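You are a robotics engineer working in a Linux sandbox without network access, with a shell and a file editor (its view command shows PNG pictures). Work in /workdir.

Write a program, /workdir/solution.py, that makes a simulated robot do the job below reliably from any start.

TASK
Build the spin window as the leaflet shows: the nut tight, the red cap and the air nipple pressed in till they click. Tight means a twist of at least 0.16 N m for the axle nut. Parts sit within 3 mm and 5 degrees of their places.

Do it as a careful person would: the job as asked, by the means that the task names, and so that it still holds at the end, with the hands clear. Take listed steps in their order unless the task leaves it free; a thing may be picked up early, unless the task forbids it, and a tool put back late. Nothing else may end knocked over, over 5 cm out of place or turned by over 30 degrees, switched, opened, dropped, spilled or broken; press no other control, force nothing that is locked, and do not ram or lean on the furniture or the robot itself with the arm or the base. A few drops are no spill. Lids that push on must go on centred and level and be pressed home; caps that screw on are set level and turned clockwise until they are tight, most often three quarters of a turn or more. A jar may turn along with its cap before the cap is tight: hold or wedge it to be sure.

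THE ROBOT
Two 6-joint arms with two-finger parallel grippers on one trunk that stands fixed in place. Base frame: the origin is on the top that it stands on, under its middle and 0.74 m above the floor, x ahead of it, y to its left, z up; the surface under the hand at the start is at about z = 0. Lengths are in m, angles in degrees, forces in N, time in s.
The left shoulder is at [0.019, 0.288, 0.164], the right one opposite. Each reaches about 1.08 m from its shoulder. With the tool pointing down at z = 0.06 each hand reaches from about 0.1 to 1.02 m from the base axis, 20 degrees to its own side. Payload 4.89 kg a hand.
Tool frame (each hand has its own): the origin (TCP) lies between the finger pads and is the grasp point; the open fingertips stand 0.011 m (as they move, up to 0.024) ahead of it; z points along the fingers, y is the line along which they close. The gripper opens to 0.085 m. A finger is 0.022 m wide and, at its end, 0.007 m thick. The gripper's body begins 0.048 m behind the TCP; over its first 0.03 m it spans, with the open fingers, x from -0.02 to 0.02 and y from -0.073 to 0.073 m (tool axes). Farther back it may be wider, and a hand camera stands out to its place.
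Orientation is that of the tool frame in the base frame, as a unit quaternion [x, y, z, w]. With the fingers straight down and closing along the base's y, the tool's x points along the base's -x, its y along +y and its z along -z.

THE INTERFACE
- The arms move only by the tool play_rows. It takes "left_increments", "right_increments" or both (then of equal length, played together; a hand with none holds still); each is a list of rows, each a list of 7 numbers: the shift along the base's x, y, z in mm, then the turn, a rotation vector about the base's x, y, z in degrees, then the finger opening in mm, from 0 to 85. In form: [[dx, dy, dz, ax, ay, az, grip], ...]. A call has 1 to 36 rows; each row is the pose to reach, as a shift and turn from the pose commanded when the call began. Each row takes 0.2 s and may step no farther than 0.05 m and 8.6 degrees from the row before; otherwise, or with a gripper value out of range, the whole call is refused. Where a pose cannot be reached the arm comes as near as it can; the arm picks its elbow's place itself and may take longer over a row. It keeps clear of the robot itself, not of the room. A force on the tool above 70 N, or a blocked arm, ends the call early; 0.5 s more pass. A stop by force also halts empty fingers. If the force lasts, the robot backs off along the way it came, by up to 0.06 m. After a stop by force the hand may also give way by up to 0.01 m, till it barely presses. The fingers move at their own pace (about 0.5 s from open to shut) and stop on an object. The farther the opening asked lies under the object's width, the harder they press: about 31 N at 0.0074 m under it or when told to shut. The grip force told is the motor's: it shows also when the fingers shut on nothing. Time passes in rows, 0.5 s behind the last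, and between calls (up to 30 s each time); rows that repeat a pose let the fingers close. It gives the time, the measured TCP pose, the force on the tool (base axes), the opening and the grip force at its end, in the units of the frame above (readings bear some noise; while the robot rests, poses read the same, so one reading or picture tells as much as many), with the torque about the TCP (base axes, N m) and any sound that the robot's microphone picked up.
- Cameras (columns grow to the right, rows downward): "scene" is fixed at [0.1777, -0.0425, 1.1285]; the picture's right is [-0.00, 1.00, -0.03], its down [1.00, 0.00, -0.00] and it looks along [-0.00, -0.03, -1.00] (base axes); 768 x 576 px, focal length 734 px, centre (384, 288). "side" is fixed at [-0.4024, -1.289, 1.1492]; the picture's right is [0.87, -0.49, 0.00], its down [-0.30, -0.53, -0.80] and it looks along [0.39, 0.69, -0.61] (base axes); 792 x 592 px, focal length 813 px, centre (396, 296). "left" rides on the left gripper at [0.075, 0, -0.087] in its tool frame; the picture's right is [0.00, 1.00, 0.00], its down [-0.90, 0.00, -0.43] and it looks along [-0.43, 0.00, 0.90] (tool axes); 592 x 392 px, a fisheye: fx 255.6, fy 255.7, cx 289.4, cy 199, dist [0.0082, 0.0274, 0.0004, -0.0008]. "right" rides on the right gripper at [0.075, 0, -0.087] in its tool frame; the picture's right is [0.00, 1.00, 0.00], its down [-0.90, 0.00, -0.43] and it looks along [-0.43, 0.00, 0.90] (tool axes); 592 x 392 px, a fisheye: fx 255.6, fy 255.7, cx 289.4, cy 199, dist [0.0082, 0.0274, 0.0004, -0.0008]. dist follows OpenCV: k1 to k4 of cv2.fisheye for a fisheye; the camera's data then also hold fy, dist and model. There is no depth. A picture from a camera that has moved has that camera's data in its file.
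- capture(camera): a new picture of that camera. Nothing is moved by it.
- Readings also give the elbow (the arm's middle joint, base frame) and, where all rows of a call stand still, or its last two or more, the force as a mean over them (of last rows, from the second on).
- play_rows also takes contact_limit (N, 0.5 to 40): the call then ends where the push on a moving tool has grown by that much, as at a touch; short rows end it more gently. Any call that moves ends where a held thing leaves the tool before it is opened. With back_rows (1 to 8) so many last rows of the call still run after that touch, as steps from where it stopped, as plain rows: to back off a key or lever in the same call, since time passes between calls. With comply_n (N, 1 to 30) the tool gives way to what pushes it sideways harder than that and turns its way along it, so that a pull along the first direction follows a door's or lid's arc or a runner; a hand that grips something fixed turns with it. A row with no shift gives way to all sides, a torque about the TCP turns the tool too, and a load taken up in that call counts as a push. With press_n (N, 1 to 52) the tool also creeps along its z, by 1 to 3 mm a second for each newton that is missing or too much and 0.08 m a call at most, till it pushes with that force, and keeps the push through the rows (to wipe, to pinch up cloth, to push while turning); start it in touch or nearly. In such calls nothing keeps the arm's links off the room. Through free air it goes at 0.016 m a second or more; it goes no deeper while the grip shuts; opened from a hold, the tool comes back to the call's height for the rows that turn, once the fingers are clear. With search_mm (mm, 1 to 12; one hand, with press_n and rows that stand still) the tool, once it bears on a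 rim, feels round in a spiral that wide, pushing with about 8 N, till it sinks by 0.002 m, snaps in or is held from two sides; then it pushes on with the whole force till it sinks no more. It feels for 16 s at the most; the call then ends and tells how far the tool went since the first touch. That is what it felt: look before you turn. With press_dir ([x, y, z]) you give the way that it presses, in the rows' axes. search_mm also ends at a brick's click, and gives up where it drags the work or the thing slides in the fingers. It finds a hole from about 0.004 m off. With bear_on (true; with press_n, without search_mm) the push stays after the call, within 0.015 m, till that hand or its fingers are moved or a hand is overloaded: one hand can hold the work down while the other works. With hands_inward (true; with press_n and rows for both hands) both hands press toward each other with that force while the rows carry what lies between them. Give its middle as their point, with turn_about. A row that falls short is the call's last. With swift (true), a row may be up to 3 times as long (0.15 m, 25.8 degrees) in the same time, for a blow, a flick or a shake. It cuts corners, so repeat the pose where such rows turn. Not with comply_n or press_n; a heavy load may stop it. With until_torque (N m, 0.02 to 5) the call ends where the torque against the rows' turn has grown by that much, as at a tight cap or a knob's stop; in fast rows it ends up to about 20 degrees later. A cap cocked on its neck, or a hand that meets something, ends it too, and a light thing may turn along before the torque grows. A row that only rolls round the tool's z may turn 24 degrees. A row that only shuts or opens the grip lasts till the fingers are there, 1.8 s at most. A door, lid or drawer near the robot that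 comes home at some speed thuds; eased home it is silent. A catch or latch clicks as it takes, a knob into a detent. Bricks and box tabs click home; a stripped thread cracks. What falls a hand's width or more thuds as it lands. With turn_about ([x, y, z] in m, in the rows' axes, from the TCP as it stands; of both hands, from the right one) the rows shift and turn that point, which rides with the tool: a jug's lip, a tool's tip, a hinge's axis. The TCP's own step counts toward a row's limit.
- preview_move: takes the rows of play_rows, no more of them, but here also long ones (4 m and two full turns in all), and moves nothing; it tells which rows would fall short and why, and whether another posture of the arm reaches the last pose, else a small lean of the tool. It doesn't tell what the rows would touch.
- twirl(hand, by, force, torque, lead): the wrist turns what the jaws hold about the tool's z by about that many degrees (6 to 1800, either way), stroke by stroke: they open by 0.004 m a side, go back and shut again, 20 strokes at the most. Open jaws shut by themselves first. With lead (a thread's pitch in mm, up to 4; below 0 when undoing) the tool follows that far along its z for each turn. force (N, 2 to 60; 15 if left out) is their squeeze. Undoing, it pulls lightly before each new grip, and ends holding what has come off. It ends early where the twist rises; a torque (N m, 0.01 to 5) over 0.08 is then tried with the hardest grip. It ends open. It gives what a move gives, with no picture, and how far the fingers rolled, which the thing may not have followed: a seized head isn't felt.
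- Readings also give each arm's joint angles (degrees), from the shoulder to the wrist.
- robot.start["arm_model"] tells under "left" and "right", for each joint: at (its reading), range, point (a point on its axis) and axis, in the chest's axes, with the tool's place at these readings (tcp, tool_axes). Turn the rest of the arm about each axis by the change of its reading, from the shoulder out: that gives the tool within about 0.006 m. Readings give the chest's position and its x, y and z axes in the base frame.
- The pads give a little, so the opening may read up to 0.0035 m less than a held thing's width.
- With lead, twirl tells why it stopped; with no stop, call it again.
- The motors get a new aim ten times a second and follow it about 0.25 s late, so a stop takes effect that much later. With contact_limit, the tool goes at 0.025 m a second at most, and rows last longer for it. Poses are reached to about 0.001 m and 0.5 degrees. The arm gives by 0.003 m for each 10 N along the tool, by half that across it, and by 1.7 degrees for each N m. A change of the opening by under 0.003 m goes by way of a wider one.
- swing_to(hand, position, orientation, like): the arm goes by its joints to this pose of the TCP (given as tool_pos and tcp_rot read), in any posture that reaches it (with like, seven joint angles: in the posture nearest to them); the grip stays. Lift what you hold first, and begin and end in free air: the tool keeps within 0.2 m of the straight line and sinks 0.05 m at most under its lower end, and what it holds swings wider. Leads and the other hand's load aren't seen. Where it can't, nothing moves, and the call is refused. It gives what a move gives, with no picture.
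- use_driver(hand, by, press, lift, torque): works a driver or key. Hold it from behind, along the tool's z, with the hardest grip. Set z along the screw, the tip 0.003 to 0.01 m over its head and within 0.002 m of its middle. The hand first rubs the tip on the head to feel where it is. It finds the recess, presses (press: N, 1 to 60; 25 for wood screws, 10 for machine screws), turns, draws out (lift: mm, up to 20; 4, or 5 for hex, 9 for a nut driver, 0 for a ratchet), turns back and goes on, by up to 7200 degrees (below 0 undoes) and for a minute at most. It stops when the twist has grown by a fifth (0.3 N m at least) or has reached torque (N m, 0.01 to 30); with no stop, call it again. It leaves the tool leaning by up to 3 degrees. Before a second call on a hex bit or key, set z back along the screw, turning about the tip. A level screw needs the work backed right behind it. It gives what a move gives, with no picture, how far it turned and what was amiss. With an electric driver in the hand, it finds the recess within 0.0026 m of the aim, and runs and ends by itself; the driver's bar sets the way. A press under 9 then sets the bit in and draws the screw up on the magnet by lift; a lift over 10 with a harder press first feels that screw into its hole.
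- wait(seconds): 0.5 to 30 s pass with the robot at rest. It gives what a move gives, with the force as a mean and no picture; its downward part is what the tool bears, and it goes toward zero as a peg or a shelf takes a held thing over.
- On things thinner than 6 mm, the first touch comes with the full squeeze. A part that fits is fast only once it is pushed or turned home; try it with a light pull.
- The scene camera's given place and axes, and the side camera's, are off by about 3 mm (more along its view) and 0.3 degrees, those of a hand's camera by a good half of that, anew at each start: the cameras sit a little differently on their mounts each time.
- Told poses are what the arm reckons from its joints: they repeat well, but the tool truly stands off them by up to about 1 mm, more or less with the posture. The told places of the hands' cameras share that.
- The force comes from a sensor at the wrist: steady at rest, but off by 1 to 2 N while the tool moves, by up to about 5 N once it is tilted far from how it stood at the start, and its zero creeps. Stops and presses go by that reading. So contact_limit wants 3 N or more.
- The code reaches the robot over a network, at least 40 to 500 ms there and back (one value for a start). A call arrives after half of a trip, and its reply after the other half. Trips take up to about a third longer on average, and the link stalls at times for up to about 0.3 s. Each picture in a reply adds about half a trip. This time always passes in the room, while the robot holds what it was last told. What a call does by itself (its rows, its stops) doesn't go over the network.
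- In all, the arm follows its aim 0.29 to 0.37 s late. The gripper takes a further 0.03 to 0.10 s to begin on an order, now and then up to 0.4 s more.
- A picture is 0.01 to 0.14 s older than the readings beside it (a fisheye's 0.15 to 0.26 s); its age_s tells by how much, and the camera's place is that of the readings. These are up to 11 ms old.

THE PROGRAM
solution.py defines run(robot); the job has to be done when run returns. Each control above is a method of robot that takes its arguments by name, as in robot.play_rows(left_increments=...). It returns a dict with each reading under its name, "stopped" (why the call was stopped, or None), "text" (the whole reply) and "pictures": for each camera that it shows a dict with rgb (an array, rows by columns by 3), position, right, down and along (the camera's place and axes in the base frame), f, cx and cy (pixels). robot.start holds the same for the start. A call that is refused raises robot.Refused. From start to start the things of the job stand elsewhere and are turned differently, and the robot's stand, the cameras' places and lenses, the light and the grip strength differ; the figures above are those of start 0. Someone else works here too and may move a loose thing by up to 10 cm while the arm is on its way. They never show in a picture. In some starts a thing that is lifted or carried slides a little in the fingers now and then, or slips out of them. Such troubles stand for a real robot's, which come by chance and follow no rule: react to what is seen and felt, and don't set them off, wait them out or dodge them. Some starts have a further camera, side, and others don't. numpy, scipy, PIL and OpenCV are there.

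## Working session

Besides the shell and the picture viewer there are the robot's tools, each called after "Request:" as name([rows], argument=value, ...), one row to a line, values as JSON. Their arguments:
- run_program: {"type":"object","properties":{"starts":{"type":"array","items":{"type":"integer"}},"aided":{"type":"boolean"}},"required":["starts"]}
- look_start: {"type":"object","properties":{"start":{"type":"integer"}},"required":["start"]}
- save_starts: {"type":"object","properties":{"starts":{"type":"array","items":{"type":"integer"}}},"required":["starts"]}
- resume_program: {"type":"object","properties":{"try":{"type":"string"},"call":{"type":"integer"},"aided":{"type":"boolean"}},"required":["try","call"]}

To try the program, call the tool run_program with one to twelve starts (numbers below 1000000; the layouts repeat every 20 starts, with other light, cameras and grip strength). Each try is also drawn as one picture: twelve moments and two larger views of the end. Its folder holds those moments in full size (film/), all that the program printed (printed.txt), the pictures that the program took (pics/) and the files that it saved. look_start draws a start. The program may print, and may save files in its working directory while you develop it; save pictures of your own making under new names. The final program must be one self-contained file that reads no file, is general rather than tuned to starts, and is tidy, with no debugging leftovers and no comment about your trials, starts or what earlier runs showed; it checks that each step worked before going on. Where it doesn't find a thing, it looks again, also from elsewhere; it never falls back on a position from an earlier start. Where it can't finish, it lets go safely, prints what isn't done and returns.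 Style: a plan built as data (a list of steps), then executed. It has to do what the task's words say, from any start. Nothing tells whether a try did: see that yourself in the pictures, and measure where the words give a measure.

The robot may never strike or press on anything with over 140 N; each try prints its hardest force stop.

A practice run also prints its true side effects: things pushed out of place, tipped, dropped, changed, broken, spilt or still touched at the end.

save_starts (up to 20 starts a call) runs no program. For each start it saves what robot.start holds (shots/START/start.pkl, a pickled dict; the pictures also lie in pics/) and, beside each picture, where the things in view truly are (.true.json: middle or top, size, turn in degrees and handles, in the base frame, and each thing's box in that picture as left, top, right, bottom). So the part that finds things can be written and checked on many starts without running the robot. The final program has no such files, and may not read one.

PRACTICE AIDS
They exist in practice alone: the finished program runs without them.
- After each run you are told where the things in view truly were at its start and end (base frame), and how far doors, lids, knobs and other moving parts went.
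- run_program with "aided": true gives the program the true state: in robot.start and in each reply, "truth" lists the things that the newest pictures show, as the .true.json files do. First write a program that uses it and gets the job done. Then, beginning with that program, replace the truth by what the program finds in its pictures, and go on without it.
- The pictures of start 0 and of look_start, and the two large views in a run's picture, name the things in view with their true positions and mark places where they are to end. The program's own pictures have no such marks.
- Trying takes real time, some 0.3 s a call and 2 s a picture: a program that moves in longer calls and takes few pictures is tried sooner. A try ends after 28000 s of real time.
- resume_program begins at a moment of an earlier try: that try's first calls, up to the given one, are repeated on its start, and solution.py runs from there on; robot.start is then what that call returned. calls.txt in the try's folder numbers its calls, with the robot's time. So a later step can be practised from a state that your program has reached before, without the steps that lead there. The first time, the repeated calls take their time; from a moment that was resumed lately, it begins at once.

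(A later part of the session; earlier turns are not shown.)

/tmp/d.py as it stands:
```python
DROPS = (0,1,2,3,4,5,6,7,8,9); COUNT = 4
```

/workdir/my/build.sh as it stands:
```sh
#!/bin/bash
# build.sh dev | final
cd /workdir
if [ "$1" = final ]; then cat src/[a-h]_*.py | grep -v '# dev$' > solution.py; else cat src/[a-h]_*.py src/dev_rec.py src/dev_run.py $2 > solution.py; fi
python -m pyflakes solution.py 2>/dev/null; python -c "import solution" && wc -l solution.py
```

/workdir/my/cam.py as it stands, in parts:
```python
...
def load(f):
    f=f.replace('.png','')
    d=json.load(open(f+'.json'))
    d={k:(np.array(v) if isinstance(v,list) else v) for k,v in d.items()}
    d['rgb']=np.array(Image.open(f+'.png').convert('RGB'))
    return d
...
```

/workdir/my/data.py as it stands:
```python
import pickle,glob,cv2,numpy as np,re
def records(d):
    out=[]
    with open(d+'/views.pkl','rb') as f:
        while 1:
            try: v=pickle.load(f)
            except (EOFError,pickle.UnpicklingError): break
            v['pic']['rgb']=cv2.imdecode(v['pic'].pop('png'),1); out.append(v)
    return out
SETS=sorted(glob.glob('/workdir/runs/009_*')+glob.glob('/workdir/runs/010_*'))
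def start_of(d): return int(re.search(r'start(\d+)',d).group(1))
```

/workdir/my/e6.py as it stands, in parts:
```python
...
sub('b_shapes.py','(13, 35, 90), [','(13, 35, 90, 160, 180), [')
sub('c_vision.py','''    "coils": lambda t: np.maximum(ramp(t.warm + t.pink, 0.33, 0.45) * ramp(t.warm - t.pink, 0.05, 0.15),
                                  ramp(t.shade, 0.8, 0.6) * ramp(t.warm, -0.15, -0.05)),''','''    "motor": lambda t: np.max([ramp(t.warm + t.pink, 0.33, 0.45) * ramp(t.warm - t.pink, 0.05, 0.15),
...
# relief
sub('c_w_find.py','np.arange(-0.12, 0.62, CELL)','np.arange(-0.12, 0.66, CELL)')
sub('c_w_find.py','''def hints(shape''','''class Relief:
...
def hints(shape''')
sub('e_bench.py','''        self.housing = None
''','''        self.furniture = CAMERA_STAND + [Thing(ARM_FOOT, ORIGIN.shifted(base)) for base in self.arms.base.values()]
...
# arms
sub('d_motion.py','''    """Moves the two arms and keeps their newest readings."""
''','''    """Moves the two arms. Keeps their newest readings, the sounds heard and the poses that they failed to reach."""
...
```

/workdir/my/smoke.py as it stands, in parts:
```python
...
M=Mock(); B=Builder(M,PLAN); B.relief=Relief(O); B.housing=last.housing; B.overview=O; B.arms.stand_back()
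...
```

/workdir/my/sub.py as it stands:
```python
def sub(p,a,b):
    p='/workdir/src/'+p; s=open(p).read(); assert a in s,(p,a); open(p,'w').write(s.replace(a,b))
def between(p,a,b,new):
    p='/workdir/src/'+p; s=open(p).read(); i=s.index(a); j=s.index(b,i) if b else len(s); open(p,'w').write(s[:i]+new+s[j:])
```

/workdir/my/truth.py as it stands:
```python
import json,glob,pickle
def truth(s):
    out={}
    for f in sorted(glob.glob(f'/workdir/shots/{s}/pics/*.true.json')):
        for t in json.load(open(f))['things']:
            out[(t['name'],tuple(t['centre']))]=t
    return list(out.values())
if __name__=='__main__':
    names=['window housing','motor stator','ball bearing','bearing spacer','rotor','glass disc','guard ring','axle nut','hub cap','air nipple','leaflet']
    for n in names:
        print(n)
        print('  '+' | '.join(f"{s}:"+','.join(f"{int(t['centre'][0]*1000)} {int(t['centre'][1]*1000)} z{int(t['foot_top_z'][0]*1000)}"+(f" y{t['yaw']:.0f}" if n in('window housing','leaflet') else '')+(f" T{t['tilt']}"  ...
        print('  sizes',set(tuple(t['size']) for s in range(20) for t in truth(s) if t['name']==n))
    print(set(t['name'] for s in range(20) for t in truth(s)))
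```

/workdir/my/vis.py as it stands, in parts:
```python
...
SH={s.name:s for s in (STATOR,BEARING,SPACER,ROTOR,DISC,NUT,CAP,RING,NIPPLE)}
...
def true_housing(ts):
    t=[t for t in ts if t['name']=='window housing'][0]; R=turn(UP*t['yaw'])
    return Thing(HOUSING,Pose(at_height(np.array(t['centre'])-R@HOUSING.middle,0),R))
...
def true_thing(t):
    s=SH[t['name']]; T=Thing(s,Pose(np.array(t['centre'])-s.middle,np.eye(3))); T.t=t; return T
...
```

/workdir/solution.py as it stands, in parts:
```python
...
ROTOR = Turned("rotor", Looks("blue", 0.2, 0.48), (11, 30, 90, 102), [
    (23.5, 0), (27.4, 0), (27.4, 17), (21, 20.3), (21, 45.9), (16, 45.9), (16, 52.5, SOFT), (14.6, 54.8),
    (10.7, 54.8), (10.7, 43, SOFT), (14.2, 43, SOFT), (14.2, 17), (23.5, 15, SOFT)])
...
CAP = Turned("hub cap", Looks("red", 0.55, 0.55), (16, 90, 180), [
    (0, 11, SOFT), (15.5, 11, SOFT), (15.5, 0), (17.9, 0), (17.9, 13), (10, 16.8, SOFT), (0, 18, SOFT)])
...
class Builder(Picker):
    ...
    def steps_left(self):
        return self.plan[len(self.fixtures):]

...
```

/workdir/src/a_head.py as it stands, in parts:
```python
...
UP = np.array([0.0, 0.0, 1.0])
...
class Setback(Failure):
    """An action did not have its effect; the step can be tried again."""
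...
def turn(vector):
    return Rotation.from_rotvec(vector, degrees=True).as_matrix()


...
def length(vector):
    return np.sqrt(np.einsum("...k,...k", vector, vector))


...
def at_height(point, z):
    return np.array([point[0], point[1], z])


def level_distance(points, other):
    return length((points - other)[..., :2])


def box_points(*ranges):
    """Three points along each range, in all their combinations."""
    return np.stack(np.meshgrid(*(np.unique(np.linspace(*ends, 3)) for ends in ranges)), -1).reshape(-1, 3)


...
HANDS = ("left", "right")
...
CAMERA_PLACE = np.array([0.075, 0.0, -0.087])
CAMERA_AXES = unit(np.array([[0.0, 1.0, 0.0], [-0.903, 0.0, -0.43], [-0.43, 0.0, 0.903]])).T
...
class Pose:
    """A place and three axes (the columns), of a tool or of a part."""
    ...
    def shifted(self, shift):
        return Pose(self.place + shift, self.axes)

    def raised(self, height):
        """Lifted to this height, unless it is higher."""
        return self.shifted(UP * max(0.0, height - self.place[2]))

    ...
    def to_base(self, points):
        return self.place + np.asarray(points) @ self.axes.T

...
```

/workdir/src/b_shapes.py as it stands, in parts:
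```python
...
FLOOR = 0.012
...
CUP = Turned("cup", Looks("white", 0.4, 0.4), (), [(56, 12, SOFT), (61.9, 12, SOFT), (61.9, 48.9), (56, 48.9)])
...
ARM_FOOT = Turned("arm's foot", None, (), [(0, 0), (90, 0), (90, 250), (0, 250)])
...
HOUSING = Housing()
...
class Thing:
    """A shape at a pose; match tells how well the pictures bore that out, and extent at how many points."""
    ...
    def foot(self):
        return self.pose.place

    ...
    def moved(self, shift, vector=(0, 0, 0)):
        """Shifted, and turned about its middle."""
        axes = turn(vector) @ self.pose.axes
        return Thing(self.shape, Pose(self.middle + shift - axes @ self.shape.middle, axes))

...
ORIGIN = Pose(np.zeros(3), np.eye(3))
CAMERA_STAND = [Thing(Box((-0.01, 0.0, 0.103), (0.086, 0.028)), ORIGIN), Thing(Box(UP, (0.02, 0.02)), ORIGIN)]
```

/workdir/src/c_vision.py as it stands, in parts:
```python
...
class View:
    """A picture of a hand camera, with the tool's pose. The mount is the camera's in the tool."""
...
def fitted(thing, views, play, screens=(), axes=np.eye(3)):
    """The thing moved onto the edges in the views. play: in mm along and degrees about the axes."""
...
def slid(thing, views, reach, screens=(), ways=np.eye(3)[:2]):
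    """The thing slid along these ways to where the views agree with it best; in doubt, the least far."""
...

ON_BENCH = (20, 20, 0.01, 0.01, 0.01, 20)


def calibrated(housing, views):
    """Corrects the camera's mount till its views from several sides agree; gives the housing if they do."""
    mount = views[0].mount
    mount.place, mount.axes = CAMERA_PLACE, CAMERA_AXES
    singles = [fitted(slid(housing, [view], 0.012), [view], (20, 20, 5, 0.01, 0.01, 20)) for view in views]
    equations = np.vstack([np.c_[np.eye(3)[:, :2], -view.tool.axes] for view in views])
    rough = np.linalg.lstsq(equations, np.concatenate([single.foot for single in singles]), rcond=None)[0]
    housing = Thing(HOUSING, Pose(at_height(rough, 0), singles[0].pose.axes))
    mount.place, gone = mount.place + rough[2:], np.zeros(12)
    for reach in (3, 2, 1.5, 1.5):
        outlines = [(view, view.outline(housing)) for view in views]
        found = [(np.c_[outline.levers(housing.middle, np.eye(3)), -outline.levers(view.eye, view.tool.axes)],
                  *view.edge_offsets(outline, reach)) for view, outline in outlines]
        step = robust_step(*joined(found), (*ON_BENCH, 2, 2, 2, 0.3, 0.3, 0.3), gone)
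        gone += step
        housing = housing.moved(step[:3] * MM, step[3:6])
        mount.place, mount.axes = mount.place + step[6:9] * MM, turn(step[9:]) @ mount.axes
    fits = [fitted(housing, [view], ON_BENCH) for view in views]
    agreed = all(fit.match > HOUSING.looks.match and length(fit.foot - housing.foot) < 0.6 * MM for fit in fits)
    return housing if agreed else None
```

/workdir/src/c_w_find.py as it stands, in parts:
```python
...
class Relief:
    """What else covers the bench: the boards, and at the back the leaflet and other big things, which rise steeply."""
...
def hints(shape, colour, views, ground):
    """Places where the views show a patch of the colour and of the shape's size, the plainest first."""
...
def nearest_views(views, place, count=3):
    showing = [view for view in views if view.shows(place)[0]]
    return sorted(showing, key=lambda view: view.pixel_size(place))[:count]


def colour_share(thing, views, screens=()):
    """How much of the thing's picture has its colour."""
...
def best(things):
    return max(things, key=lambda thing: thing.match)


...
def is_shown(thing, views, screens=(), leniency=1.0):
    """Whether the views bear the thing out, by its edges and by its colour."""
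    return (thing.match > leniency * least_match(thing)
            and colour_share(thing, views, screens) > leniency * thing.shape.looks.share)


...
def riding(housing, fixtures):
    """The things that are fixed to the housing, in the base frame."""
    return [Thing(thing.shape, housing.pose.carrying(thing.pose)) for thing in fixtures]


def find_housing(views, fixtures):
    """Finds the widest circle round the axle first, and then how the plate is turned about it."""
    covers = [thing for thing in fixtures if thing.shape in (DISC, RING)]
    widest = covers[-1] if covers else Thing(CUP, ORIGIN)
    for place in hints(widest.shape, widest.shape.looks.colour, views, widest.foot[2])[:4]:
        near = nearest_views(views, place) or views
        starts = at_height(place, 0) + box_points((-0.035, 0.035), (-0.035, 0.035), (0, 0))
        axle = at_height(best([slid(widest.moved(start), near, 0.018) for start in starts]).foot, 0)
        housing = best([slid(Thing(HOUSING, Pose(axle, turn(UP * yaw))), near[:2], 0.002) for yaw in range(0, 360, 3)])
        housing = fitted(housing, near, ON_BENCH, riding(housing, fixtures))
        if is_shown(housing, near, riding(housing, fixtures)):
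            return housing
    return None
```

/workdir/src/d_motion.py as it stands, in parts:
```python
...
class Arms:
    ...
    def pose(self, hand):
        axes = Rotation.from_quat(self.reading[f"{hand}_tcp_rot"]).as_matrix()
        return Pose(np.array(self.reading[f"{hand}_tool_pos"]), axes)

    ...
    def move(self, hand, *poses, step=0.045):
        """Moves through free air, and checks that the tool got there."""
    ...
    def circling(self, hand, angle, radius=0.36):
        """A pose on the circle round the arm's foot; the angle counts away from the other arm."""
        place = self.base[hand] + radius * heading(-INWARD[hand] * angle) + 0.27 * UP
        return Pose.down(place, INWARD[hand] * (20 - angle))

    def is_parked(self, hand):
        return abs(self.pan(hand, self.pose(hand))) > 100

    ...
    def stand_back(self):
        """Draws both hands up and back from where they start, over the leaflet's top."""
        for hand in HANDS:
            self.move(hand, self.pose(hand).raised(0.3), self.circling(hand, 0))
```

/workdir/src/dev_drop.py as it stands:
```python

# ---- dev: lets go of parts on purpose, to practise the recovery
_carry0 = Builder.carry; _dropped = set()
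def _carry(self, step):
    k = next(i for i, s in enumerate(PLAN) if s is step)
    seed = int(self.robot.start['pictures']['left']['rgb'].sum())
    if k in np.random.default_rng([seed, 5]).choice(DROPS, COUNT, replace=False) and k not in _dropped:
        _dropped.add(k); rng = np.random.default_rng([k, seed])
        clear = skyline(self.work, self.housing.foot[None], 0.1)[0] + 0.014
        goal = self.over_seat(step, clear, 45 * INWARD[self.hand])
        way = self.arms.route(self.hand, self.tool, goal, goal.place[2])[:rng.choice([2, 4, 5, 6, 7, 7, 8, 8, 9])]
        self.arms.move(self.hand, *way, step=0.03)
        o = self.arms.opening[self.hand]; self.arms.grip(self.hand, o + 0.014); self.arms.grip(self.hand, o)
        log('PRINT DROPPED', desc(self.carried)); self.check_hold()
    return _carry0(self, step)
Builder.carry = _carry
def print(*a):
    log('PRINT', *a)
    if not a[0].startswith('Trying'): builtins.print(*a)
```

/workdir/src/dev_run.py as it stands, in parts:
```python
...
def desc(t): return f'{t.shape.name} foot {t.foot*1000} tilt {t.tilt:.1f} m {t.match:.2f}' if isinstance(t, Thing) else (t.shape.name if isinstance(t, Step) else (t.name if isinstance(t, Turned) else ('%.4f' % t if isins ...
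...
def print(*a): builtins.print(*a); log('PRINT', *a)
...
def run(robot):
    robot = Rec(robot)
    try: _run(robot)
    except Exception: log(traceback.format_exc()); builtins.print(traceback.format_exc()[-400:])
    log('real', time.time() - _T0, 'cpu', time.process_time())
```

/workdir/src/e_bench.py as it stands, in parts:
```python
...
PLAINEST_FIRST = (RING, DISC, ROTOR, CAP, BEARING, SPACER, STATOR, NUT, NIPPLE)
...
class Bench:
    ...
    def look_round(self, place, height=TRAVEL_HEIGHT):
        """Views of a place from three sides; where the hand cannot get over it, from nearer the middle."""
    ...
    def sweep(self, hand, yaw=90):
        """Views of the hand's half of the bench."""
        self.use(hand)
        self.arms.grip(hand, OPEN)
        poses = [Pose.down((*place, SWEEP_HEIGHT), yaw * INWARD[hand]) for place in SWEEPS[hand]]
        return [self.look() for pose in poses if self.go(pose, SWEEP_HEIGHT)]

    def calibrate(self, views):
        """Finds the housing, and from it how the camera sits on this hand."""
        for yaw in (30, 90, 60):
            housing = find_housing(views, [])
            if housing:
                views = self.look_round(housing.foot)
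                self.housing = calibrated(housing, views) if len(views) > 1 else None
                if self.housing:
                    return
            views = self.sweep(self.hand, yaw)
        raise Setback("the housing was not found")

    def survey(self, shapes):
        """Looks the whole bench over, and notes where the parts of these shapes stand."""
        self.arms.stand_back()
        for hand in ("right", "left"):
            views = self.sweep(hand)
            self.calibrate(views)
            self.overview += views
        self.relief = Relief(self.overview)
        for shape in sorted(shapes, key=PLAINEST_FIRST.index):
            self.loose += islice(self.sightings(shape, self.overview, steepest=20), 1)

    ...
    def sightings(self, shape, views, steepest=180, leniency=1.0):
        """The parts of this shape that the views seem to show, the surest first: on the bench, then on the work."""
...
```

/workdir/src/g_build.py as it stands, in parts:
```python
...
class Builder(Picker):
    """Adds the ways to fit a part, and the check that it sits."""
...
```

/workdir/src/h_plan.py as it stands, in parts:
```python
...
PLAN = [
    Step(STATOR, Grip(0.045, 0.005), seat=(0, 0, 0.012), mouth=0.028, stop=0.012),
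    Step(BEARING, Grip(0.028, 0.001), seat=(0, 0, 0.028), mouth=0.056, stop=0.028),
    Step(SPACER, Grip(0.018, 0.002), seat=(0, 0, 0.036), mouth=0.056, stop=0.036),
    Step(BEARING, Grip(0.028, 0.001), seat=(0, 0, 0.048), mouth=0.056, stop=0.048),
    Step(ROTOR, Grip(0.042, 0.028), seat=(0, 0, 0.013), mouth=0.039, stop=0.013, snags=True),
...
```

View /workdir/my/o.png

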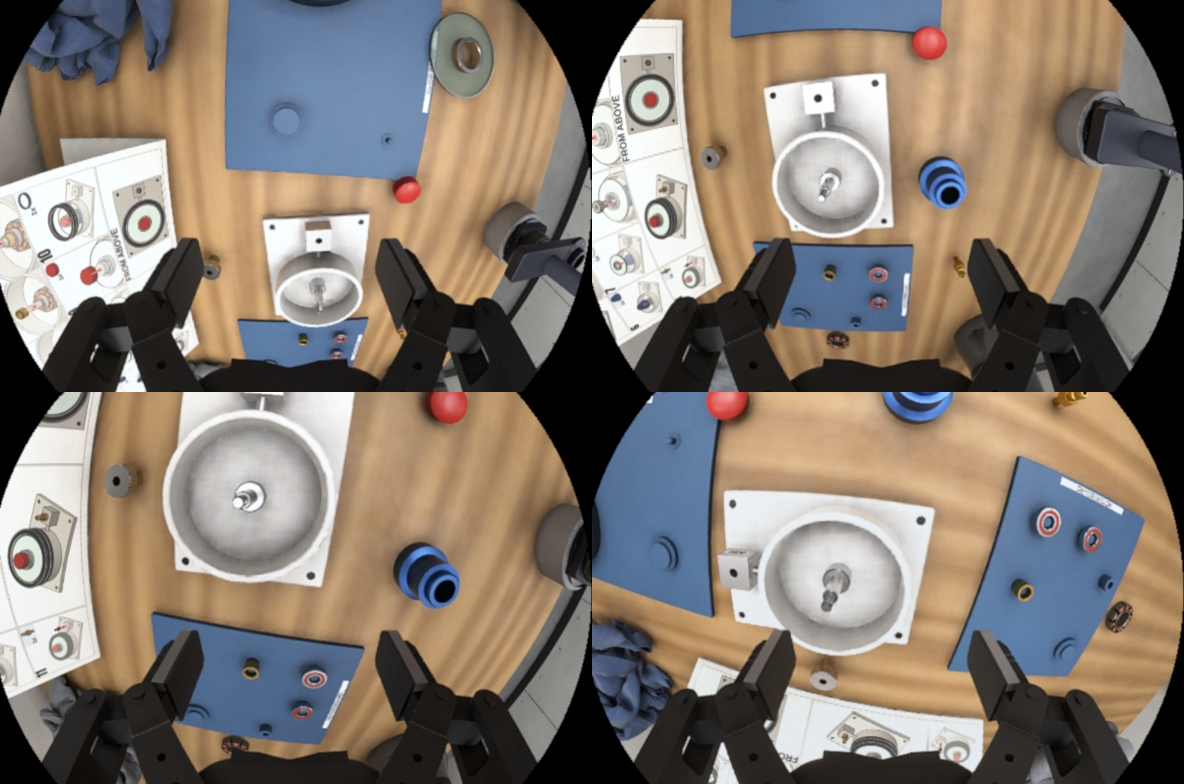

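```bash
cd /workdir/my; cat > mksurvey.py <<'E'
import pickle,glob
R={}
for d in sorted(glob.glob('/workdir/runs/01[1-9]_*')+glob.glob('/workdir/runs/0[2-9]*')):
    out=[]
    try: f=open(d+'/views.pkl','rb')
    except FileNotFoundError: continue
    while 1:
        try: r=pickle.load(f)
        except Exception: break
        if not r['tag'].startswith('survey'): break
        out.append(r)
    if out: R[d.split('start')[1]]=(d.split('/')[-1],out)
pickle.dump(dict(R.values()),open('survey.pkl','wb')); print(len(R))
for k,(d,o) in R.items():
    if len(o)!=18: print(d,len(o),''.join(r['hand'][0].upper() if 'look' in r['tag'] else r['hand'][0] for r in o))
E
python mksurvey.py; cat > surlib.py <<'E'
from vis import *
SV=pickle.load(open('/workdir/my/survey.pkl','rb'))
mk=lambda t:None if t is None else Thing(SH[t[0]],Pose(t[1],t[2]))
def sviews(run):
    out=[]; mounts={h:Pose(CAMERA_PLACE,CAMERA_AXES) for h in HANDS}
    for r in SV[run]:
        h=r['hand']; pic=dict(r['pic']); pic['rgb']=cv2.imdecode(pic.pop('png'),1)
        v=View(pic,r['reading'][h+'_tool_pos'],r['reading'][h+'_finger_gap'],mounts[h]); v.n=r['n']; v.truth=r['truth']; v.hand=h; v.tag=r['tag']; v.state=r['state']; out.append(v)
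    return out
def groups(V):
    G=[]
    for v in V:
        if G and G[-1][0].tag==v.tag and G[-1][0].hand==v.hand and len(G[-1])<6: G[-1].append(v)
        else: G.append([v])
    return G
E
cat > t37.py <<'E'
from surlib import *
from multiprocessing import Pool
def job(run):
    out=[]
    for g in groups(sviews(run)):
        t=time.process_time(); H=find_housing(g,[]); t=time.process_time()-t
        ts=[v.truth for v in g if v.truth and any(t['name']=='window housing' for t in v.truth)]
        T=true_housing(ts[-1]) if ts else H
        hs=hints(CUP,'white',g,0)[:8]
        d=level_distance(hs,T.foot) if T and len(hs) else np.array([9.]); k=int(np.argmax(d<0.1)) if (d<0.1).any() else -1
        out.append((run,g[0].n,g[0].hand[0],len(g),H and round(H.match,2),H and T and round(length(H.middle-T.middle)*1000),k,round(d[k]*1000),round(t,1)))
    return out
with Pool(2) as p: R=sum(p.map(job,list(SV)),[])
print(len(R),'time',np.mean([r[-1] for r in R]),'rank',np.bincount([r[6]+1 for r in R]),'dist',np.percentile([r[7] for r in R],[50,90,97,100]))
for r in R:
    if not r[4] or r[5]>6 or r[4]<0.64: print(*r)
E
python t37.py
```

```text
68
012_start50 39 rrrrrrrrrrrrrrrrrrrrrrrrlllllllllllllll
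015_start96 27 rrrrrrRRRrrrrrrRRRllllllLLL
016_start110 24 rrrrrrRRRllllllllllllLLL
018_start141 27 rrrrrrRRRrrrrrrRRRllllllLLL
018_start146 27 rrrrrrrrrrrrRRRrrrrrrrrrrrr
018_start150 24 rrrrrrRRRllllllllllllLLL
018_start159 27 rrrrrrRRRrrrrrrRRRllllllLLL
284 time 1.0221830985915492 rank [  6 270   6   2] dist [  26.     61.     68.51 9000.  ]
011_start41 32 r 3 None None 0 14 1.9
012_start42 32 r 3 None None 0 18 2.0
012_start42 70 l 3 None None 0 15 1.9
012_start44 70 l 3 None None 0 53 1.8
012_start45 32 r 3 None None 0 51 1.5
012_start46 32 r 3 None None 0 16 1.8
012_start47 32 r 3 None None 0 49 1.6
012_start48 32 r 3 None None 0 54 1.8
012_start50 8 r 6 0.61 2 0 57 0.8
012_start50 32 r 6 None None 0 12 2.1
012_start50 56 r 6 None None 1 17 2.0
012_start50 80 r 6 None None 0 12 2.2
012_start50 106 l 6 None None 0 73 1.7
012_start50 130 l 6 0.63 3 0 21 0.8
012_start50 154 l 3 0.62 0 0 17 0.7
012_start51 32 r 3 None None 0 17 2.0
012_start52 32 r 3 None None 0 19 1.9
012_start52 70 l 3 0.6 2 0 14 1.1
012_start58 70 l 3 None None 0 51 1.6
013_start62 32 r 3 None None 0 14 1.7
013_start65 70 l 3 None None 0 54 1.4
013_start70 32 r 3 None None 0 15 1.8
013_start72 70 l 3 None None 0 18 1.7
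015_start81 32 r 3 None None 0 14 1.8
015_start81 70 l 3 0.61 0 0 12 0.6
015_start83 70 l 3 None None 0 17 1.7
015_start84 32 r 3 None None 0 18 1.8
015_start86 32 r 3 0.63 1 0 49 0.6
015_start86 70 l 3 None None 0 15 1.7
015_start89 32 r 3 None None 0 49 1.8
015_start89 70 l 3 None None 0 49 1.9
015_start91 32 r 3 None None 0 13 1.9
015_start91 70 l 3 None None 0 17 1.9
015_start93 32 r 3 None None 0 19 1.9
015_start93 70 l 3 0.61 1 0 19 0.6
015_start94 32 r 3 None None 0 53 1.7
015_start95 32 r 3 0.6 1 0 50 0.6
015_start96 8 r 6 0.61 2 0 59 1.4
015_start96 32 r 3 None None 0 18 1.5
015_start96 44 r 6 None None 0 59 1.6
015_start96 68 r 3 None None 0 18 1.5
015_start97 32 r 3 None None 0 52 1.8
016_start100 32 r 3 None None 0 21 1.7
016_start101 70 l 3 None None 0 13 1.9
016_start102 32 r 3 None None 0 14 1.8
016_start102 70 l 3 None None 0 15 1.6
016_start103 32 r 3 None None 0 18 1.9
016_start105 32 r 3 None None 0 51 1.6
016_start108 32 r 3 None None 0 54 1.9
016_start110 46 l 6 None None 0 69 1.8
016_start110 94 l 3 None None 0 12 1.7
016_start112 32 r 3 None None 0 19 1.9
016_start112 70 l 3 None None 0 14 1.7
016_start115 32 r 3 None None 0 14 1.7
016_start117 70 l 3 None None 0 52 1.8
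016_start119 32 r 3 None None 0 50 1.6
016_start119 70 l 3 None None 0 54 1.6
017_start120 70 l 3 None None -1 9000 1.7
017_start124 70 l 3 None None -1 9000 1.9
017_start127 70 l 3 None None -1 9000 1.5
017_start129 70 l 3 0.6 0 0 54 0.7
017_start134 70 l 3 None None -1 9000 1.9
017_start136 32 r 3 0.6 0 0 50 1.1
017_start136 70 l 3 None None -1 9000 1.6
017_start138 70 l 3 None None -1 9000 1.7
018_start141 32 r 3 None None 0 17 1.5
018_start141 44 r 6 0.63 1 0 17 0.8
018_start141 68 r 3 None None 0 13 1.9
018_start143 70 l 3 None None 0 18 1.9
018_start144 70 l 3 None None 0 16 2.0
018_start146 8 r 6 None None 1 61 1.6
018_start146 56 r 3 0.62 1 0 17 0.6
018_start146 68 r 6 None None 0 61 1.6
018_start150 32 r 3 0.62 0 0 15 0.7
018_start150 46 l 6 None None 0 65 1.7
018_start150 94 l 3 None None 0 17 1.7
018_start155 32 r 3 None None 0 54 1.7
018_start155 70 l 3 None None 0 59 1.9
018_start157 32 r 3 None None 0 52 1.9
018_start157 70 l 3 None None 0 48 1.9
018_start159 106 l 3 None None 0 51 1.6
```

```bash
cd /workdir/my; cat > /tmp/e.py <<'E'
import sys; sys.path.insert(0,'/workdir/my')
from sub import *
between('c_w_find.py','    for place in hints(widest.shape',None,'''    for place in hints(widest.shape, widest.shape.looks.colour, views, widest.foot[2])[:4]:
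        starts = at_height(place, 0) + box_points((-0.052, 0.052), (-0.052, 0.052), (0, 0))
        for view in nearest_views(views, place) or views:
            circles = [slid(widest.moved(start), [view], 0.027) for start in starts]
            axle = at_height(best([slid(guess, [view], 0.005) for guess in circles]).foot, 0)
            plates = [Thing(HOUSING, Pose(axle, turn(UP * yaw))) for yaw in range(0, 360, 3)]
            housing = best([slid(plate, [view], 0.002) for plate in plates])
            housing = fitted(housing, [view], ON_BENCH, riding(housing, fixtures))
            if is_shown(housing, [view], riding(housing, fixtures)):
                return housing
    return None
''')
between('e_bench.py','    def calibrate(self','        self.relief = Relief','''    def calibrate(self, views):
        """Finds the housing, and from near by how the camera sits on this hand; tells whether that worked."""
        for _ in range(3):
            housing = find_housing(views, [])
            views = self.look_round(housing.foot) if housing else []
            self.housing = calibrated(housing, views) if len(views) > 1 else None
            if self.housing:
                return True
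        return False

    def survey(self, shapes):
        """Looks the whole bench over, and notes where the parts of these shapes stand."""
        self.arms.stand_back()
        for hand in ("right", "left"):
            sweeps = (self.sweep(hand, yaw) for yaw in (90, 30, 60, 120))
            views = next(filter(self.calibrate, sweeps), None)
            if not views:
                raise Setback("the housing was not found")
            self.overview += views
''')
sub('d_motion.py','''        for hand in HANDS:
            self.move(hand, self.pose(hand).raised(0.3), self.circling(hand, 0))''','''        for hand in HANDS:
            if not self.is_parked(hand):
                self.move(hand, self.pose(hand).raised(0.3), self.circling(hand, 0))''')
E
python /tmp/e.py; sed -i 's/H and T and round(length(H.middle-T.middle)\*1000)/H and T and round(length(H.pose.to_base(HOUSING.holes)-T.pose.to_base(HOUSING.holes)).max()*1000)/; s/T=true_housing(ts\[-1\]) if ts else H/T=true_housing(ts[-1]) if ts else mk(SV[run][-1]["state"]["housing"])/; s/r\[5\]>6/r[5]>8/' t37.py; time python t37.py
```

```text
284 time 0.573943661971831 rank [  0 276   6   2] dist [26. 59. 65. 73.]
012_start42 32 r 3 None None 0 18 2.5
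012_start50 32 r 6 0.62 1 0 12 1.1
012_start50 56 r 6 None None 1 17 2.5
012_start50 80 r 6 0.62 1 0 12 1.2
012_start50 154 l 3 0.6 2 0 17 0.4
012_start51 32 r 3 None None 0 17 2.8
012_start58 70 l 3 0.62 5 0 51 0.4
015_start81 70 l 3 0.61 1 0 12 0.4
015_start89 70 l 3 0.62 4 0 49 0.7
015_start96 32 r 3 None None 0 18 2.2
015_start96 68 r 3 None None 0 18 2.1
016_start100 70 l 3 0.63 3 0 17 0.4
016_start102 32 r 3 None None 0 14 2.3
017_start136 70 l 3 0.63 2 0 19 0.9
018_start141 32 r 3 0.61 2 0 17 0.4
018_start143 70 l 3 0.62 3 0 18 1.0
018_start150 32 r 3 0.63 2 0 15 0.4
real	1m44.788s
user	3m17.820s
sys	0m3.458s
```

```bash
cd /workdir/my; cat > t38.py <<'E'
from surlib import *
from multiprocessing import Pool
def job(run):
    out=[]
    for views in groups(sviews(run)):
        ts=[v.truth for v in views if v.truth and any(t['name']=='window housing' for t in v.truth)]
        T=true_housing(ts[-1]) if ts else mk(SV[run][-1]["state"]["housing"])
        widest=Thing(CUP,ORIGIN)
        for i,place in enumerate(hints(widest.shape, widest.shape.looks.colour, views, widest.foot[2])[:2]):
            starts = at_height(place, 0) + box_points((-0.052, 0.052), (-0.052, 0.052), (0, 0))
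            for j,view in enumerate(nearest_views(views, place) or views):
                circles = [slid(widest.moved(start), [view], 0.027) for start in starts]
                axle = at_height(best([slid(guess, [view], 0.005) for guess in circles]).foot, 0)
                plates = [Thing(HOUSING, Pose(axle, turn(UP * yaw))) for yaw in range(0, 360, 3)]
                h = best([slid(plate, [view], 0.002) for plate in plates])
                a = fitted(h, [view], ON_BENCH); b=fitted(h,[view],(20,20,5,0.01,0.01,20))
                e=length((b.pose.to_base(HOUSING.holes)-T.pose.to_base(HOUSING.holes))[:,:2]).max()
                out.append((run,views[0].n,i,j,e*1000,a.match,b.match,colour_share(a,[view]),b.extent,b.foot[2]*1000))
    return out
with Pool(2) as p: R=sum(p.map(job,list(SV)[::2]+['012_start50','015_start96','012_start42']),[])
pickle.dump(R,open('t38.pkl','wb'))
A=np.array([r[2:] for r in R]); ok=A[:,2]<10
for m in (ok,~ok): print(m.sum(),*[np.percentile(A[m,k],[0,1,5,50,95,99,100]) for k in (3,4,5,6,7)],sep='\n')
for r in R:
    if r[4]>10 and r[5]>0.45 and r[7]>0.25: print(r[:4],np.array(r[4:]))
E
time python t38.py | tail -50
```

```text
810
[0.25 0.4  0.53 0.82 0.89 0.91 0.91]
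[0.3  0.46 0.73 0.85 0.9  0.91 0.92]
[0.52 0.73 0.82 0.93 0.98 0.98 0.98]
[ 59.    86.45 153.   282.   296.   300.   301.  ]
[-4.91 -4.36 -3.51 -0.18  3.64  5.84  6.56]
96
[0.07 0.07 0.1  0.23 0.36 0.45 0.51]
[0.07 0.07 0.1  0.24 0.36 0.45 0.51]
[0.17 0.18 0.27 0.65 0.96 0.96 0.96]
[ 39.    51.35  71.   181.5  297.   300.   300.  ]
[-5.08 -4.51 -3.3  -0.36  1.91  3.74  3.88]
('015_start84', 46, 0, 2) [209.36   0.51   0.51   0.9   85.    -1.71]
real	2m23.279s
user	4m24.899s
sys	0m2.353s
```

```bash
cd /workdir/my; cat > /tmp/e.py <<'E'
import sys; sys.path.insert(0,'/workdir/my')
from sub import *
sub('c_w_find.py','''            housing = fitted(housing, [view], ON_BENCH, riding(housing, fixtures))
            if is_shown(housing, [view], riding(housing, fixtures)):
                return housing
''','''            housing = fitted(housing, [view], NEAR_BENCH, riding(housing, fixtures))
            if is_shown(housing, [view], riding(housing, fixtures)):
                return housing.moved(-housing.foot[2] * UP)
''')
sub('c_vision.py','''ON_BENCH = (20, 20, 0.01, 0.01, 0.01, 20)
''','''ON_BENCH = (20, 20, 0.01, 0.01, 0.01, 20)
NEAR_BENCH = (20, 20, 5, 0.01, 0.01, 20)
''')
sub('c_vision.py','[view], (20, 20, 5, 0.01, 0.01, 20))','[view], NEAR_BENCH)')
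E
python /tmp/e.py; cat > t39.py <<'E'
from surlib import *
from multiprocessing import Pool
def job(run):
    out=[]; G=groups(sviews(run))
    for g,lr in zip(G,G[1:]+[[]]):
        H=find_housing(g,[])
        ts=[v.truth for v in g if v.truth and any(t['name']=='window housing' for t in v.truth)]
        T=true_housing(ts[-1]) if ts else mk(SV[run][-1]["state"]["housing"])
        e=H and round(length(H.pose.to_base(HOUSING.holes)-T.pose.to_base(HOUSING.holes)).max()*1000)
        c=None
        if H and len(g)==6 and len(lr)==3:
            C=calibrated(H,lr); c=(0,9)
            if C:
                F=[fitted(C,[v],ON_BENCH) for v in lr]; c=(round(min(f.match for f in F),2),round(max(length(f.foot-C.foot) for f in F)*1000,2))
            lr[0].mount.place,lr[0].mount.axes=CAMERA_PLACE,CAMERA_AXES
        out.append((run,g[0].n,g[0].hand[0],len(g),e,c))
    return out
with Pool(2) as p: R=sum(p.map(job,list(SV)),[])
C=np.array([r[5] for r in R if r[5]]); print(len(R),np.percentile(C,[3,10,50,90,97],axis=0))
for r in R:
    if r[4] is None or r[4]>8 or r[5] and (r[5][0]<0.72 or r[5][1]>0.3): print(*r)
E
time python t39.py
```

```text
284 [[0.72 0.02]
 [0.77 0.04]
 [0.81 0.1 ]
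 [0.84 0.19]
 [0.86 0.26]]
012_start50 56 r 6 None None
015_start96 32 r 3 None None
015_start97 8 r 6 3 (np.float64(0.76), np.float64(0.33))
018_start141 8 r 6 3 (0, 9)
018_start146 32 r 6 3 (0, 9)
018_start159 8 r 6 1 (0, 9)
018_start159 44 r 6 2 (np.float64(0.71), np.float64(0.06))
real	1m34.571s
user	2m54.810s
sys	0m3.968s
```

```bash
cd /workdir/my; cat > t40.py <<'E'
from surlib import *
from multiprocessing import Pool
def job(run):
    G=groups(sviews(run)); B=Builder.__new__(Builder); B.overview=[]; B.fixtures=[]; B.loose=[]; B.mirages=[]; B.seat=(0,0,FLOOR)
    B.furniture=CAMERA_STAND+[Thing(ARM_FOOT,ORIGIN.shifted(np.array([.06,y,0]))) for y in (.42,-.42)]
    for h in ('right','left'):
        g=[g for g in G if g[0].hand==h]
        if len(g)<2 or len(g[-1])!=3 or len(g[-2])!=6: return f'{run} skipped'
        B.housing=calibrated(find_housing(g[-1],[]) or find_housing(g[-2],[]),g[-1]); B.overview+=g[-2]
        if not B.housing: return f'{run} no calib'
    B.relief=Relief(B.overview)
    for shape in sorted([s.shape for s in PLAN],key=PLAINEST_FIRST.index): B.loose+=islice(B.sightings(shape,B.overview,steepest=20),1)
    T=[true_thing(t) for t in truth(int(run.split('start')[1])%20) if t['name'] in SH and t['name']!='window housing']
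    miss=[t.shape.name+str((t.middle*1000).round()) for t in T if not any(map(t.is_at,B.loose))]; false=[desc(p) for p in B.loose if not any(map(p.is_at,T))]
    return (miss or false) and f'{run} miss {miss} false {false}'
with Pool(2) as p:
    for r in p.imap(job,[r for r in SV if r>=(sys.argv[1] if len(sys.argv)>1 else '0')]):
        if r: print(r)
E
time python t40.py
```

```text
Still running in the background as job /tmp/bash_jobs.1000/16b83440c3ce (pid 8906).
```

```bash
cat /tmp/bash_jobs.1000/16b83440c3ce/stdout | cut -c1-260; cat /tmp/bash_jobs.1000/16b83440c3ce/stderr | tail -5
```

```text
012_start50 skipped
016_start119 miss [] false ['rotor mid [ 94.4 160.4  27.4] tilt 0 m 0.86', 'le nut mid [  59.2 -233.    15.8] tilt 0 m 0.66']
018_start146 skipped
018_start159 miss [] false ['rotor mid [ 94.2 160.9  27.4] tilt 0 m 0.88']

real	10m18.461s
user	20m10.330s
sys	0m1.811s
```

```bash
cd /workdir; my/build.sh dev "src/dev_drop.py /tmp/d.py"; cat > my/smoke2.py <<'E'
"""Calls the seeing methods of the built solution.py on recorded pictures."""
import sys,os; sys.path[:0]=['/workdir','/workdir/my']; os.chdir('/tmp')
from solution import *
from data import records
SH={s.shape.name:s.shape for s in PLAN}; SH['window housing']=HOUSING
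mk=lambda t:None if t is None else Thing(SH[t[0]],Pose(t[1],t[2]))
R=records('/workdir/runs/017_start129')
def view(r): h=r['hand']; return View(r['pic'],r['reading'][h+'_tool_pos'],r['reading'][h+'_finger_gap'],Pose(*r['state']['mount']))
class X:
    def __getattr__(s,n): return lambda *a,**k:None
B=Builder.__new__(Builder); B.robot=X(); B.arms=X(); B.plan=PLAN; B.go_over_seat=lambda *a:None
for r in R:
    if r['tag'].endswith(('correction','check_seat')):
        v=view(r); s=r['state']; B.hand=r['hand']; B.arms.pose=lambda h:v.tool; B.look=lambda:v; B.check_hold=lambda:None
        B.held,B.housing,B.fixtures=mk(s['held']),mk(s['housing']),[mk(t) for t in s['fixtures']]
        getattr(B,r['tag'].split('/')[-1])(B.steps_left[0])
S=[r for r in R if r['tag'].startswith('survey')]; M={h:Pose(CAMERA_PLACE,CAMERA_AXES) for h in HANDS}; V=[view(r) for r in S]
for v,r in zip(V,S): v.mount=M[r['hand']]
it=iter(V); B.sweep=lambda *a:list(islice(it,6)); B.look_round=lambda *a:list(islice(it,3))
B.overview,B.fixtures,B.loose,B.mirages,B.seat,B.furniture=[],[],[],[],(0,0,FLOOR),CAMERA_STAND
B.survey([ROTOR,CAP]); print(len(B.loose),'ok')
E
cd my; python smoke2.py; python smoke.py | tail -1
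```

```text
1788 solution.py
ok rows 2061 cpu 46Traceback (most recent call last):
  File "/workdir/my/smoke2.py", line 21, in <module>
    B.survey([ROTOR,CAP]); print(len(B.loose),'ok')
                           ~~~~~^^^^^^^^^^^^^^^^^^^
  File "/workdir/solution.py", line 1787, in print
    if not a[0].startswith('Trying'): builtins.print(*a)
           ^^^^^^^^^^^^^^^
AttributeError: 'int' object has no attribute 'startswith'
```

```bash
cd /workdir; sed -i "s/print(len(B.loose),'ok')/print('ok',len(B.loose))/" my/smoke2.py
```

```text
(no output)
```

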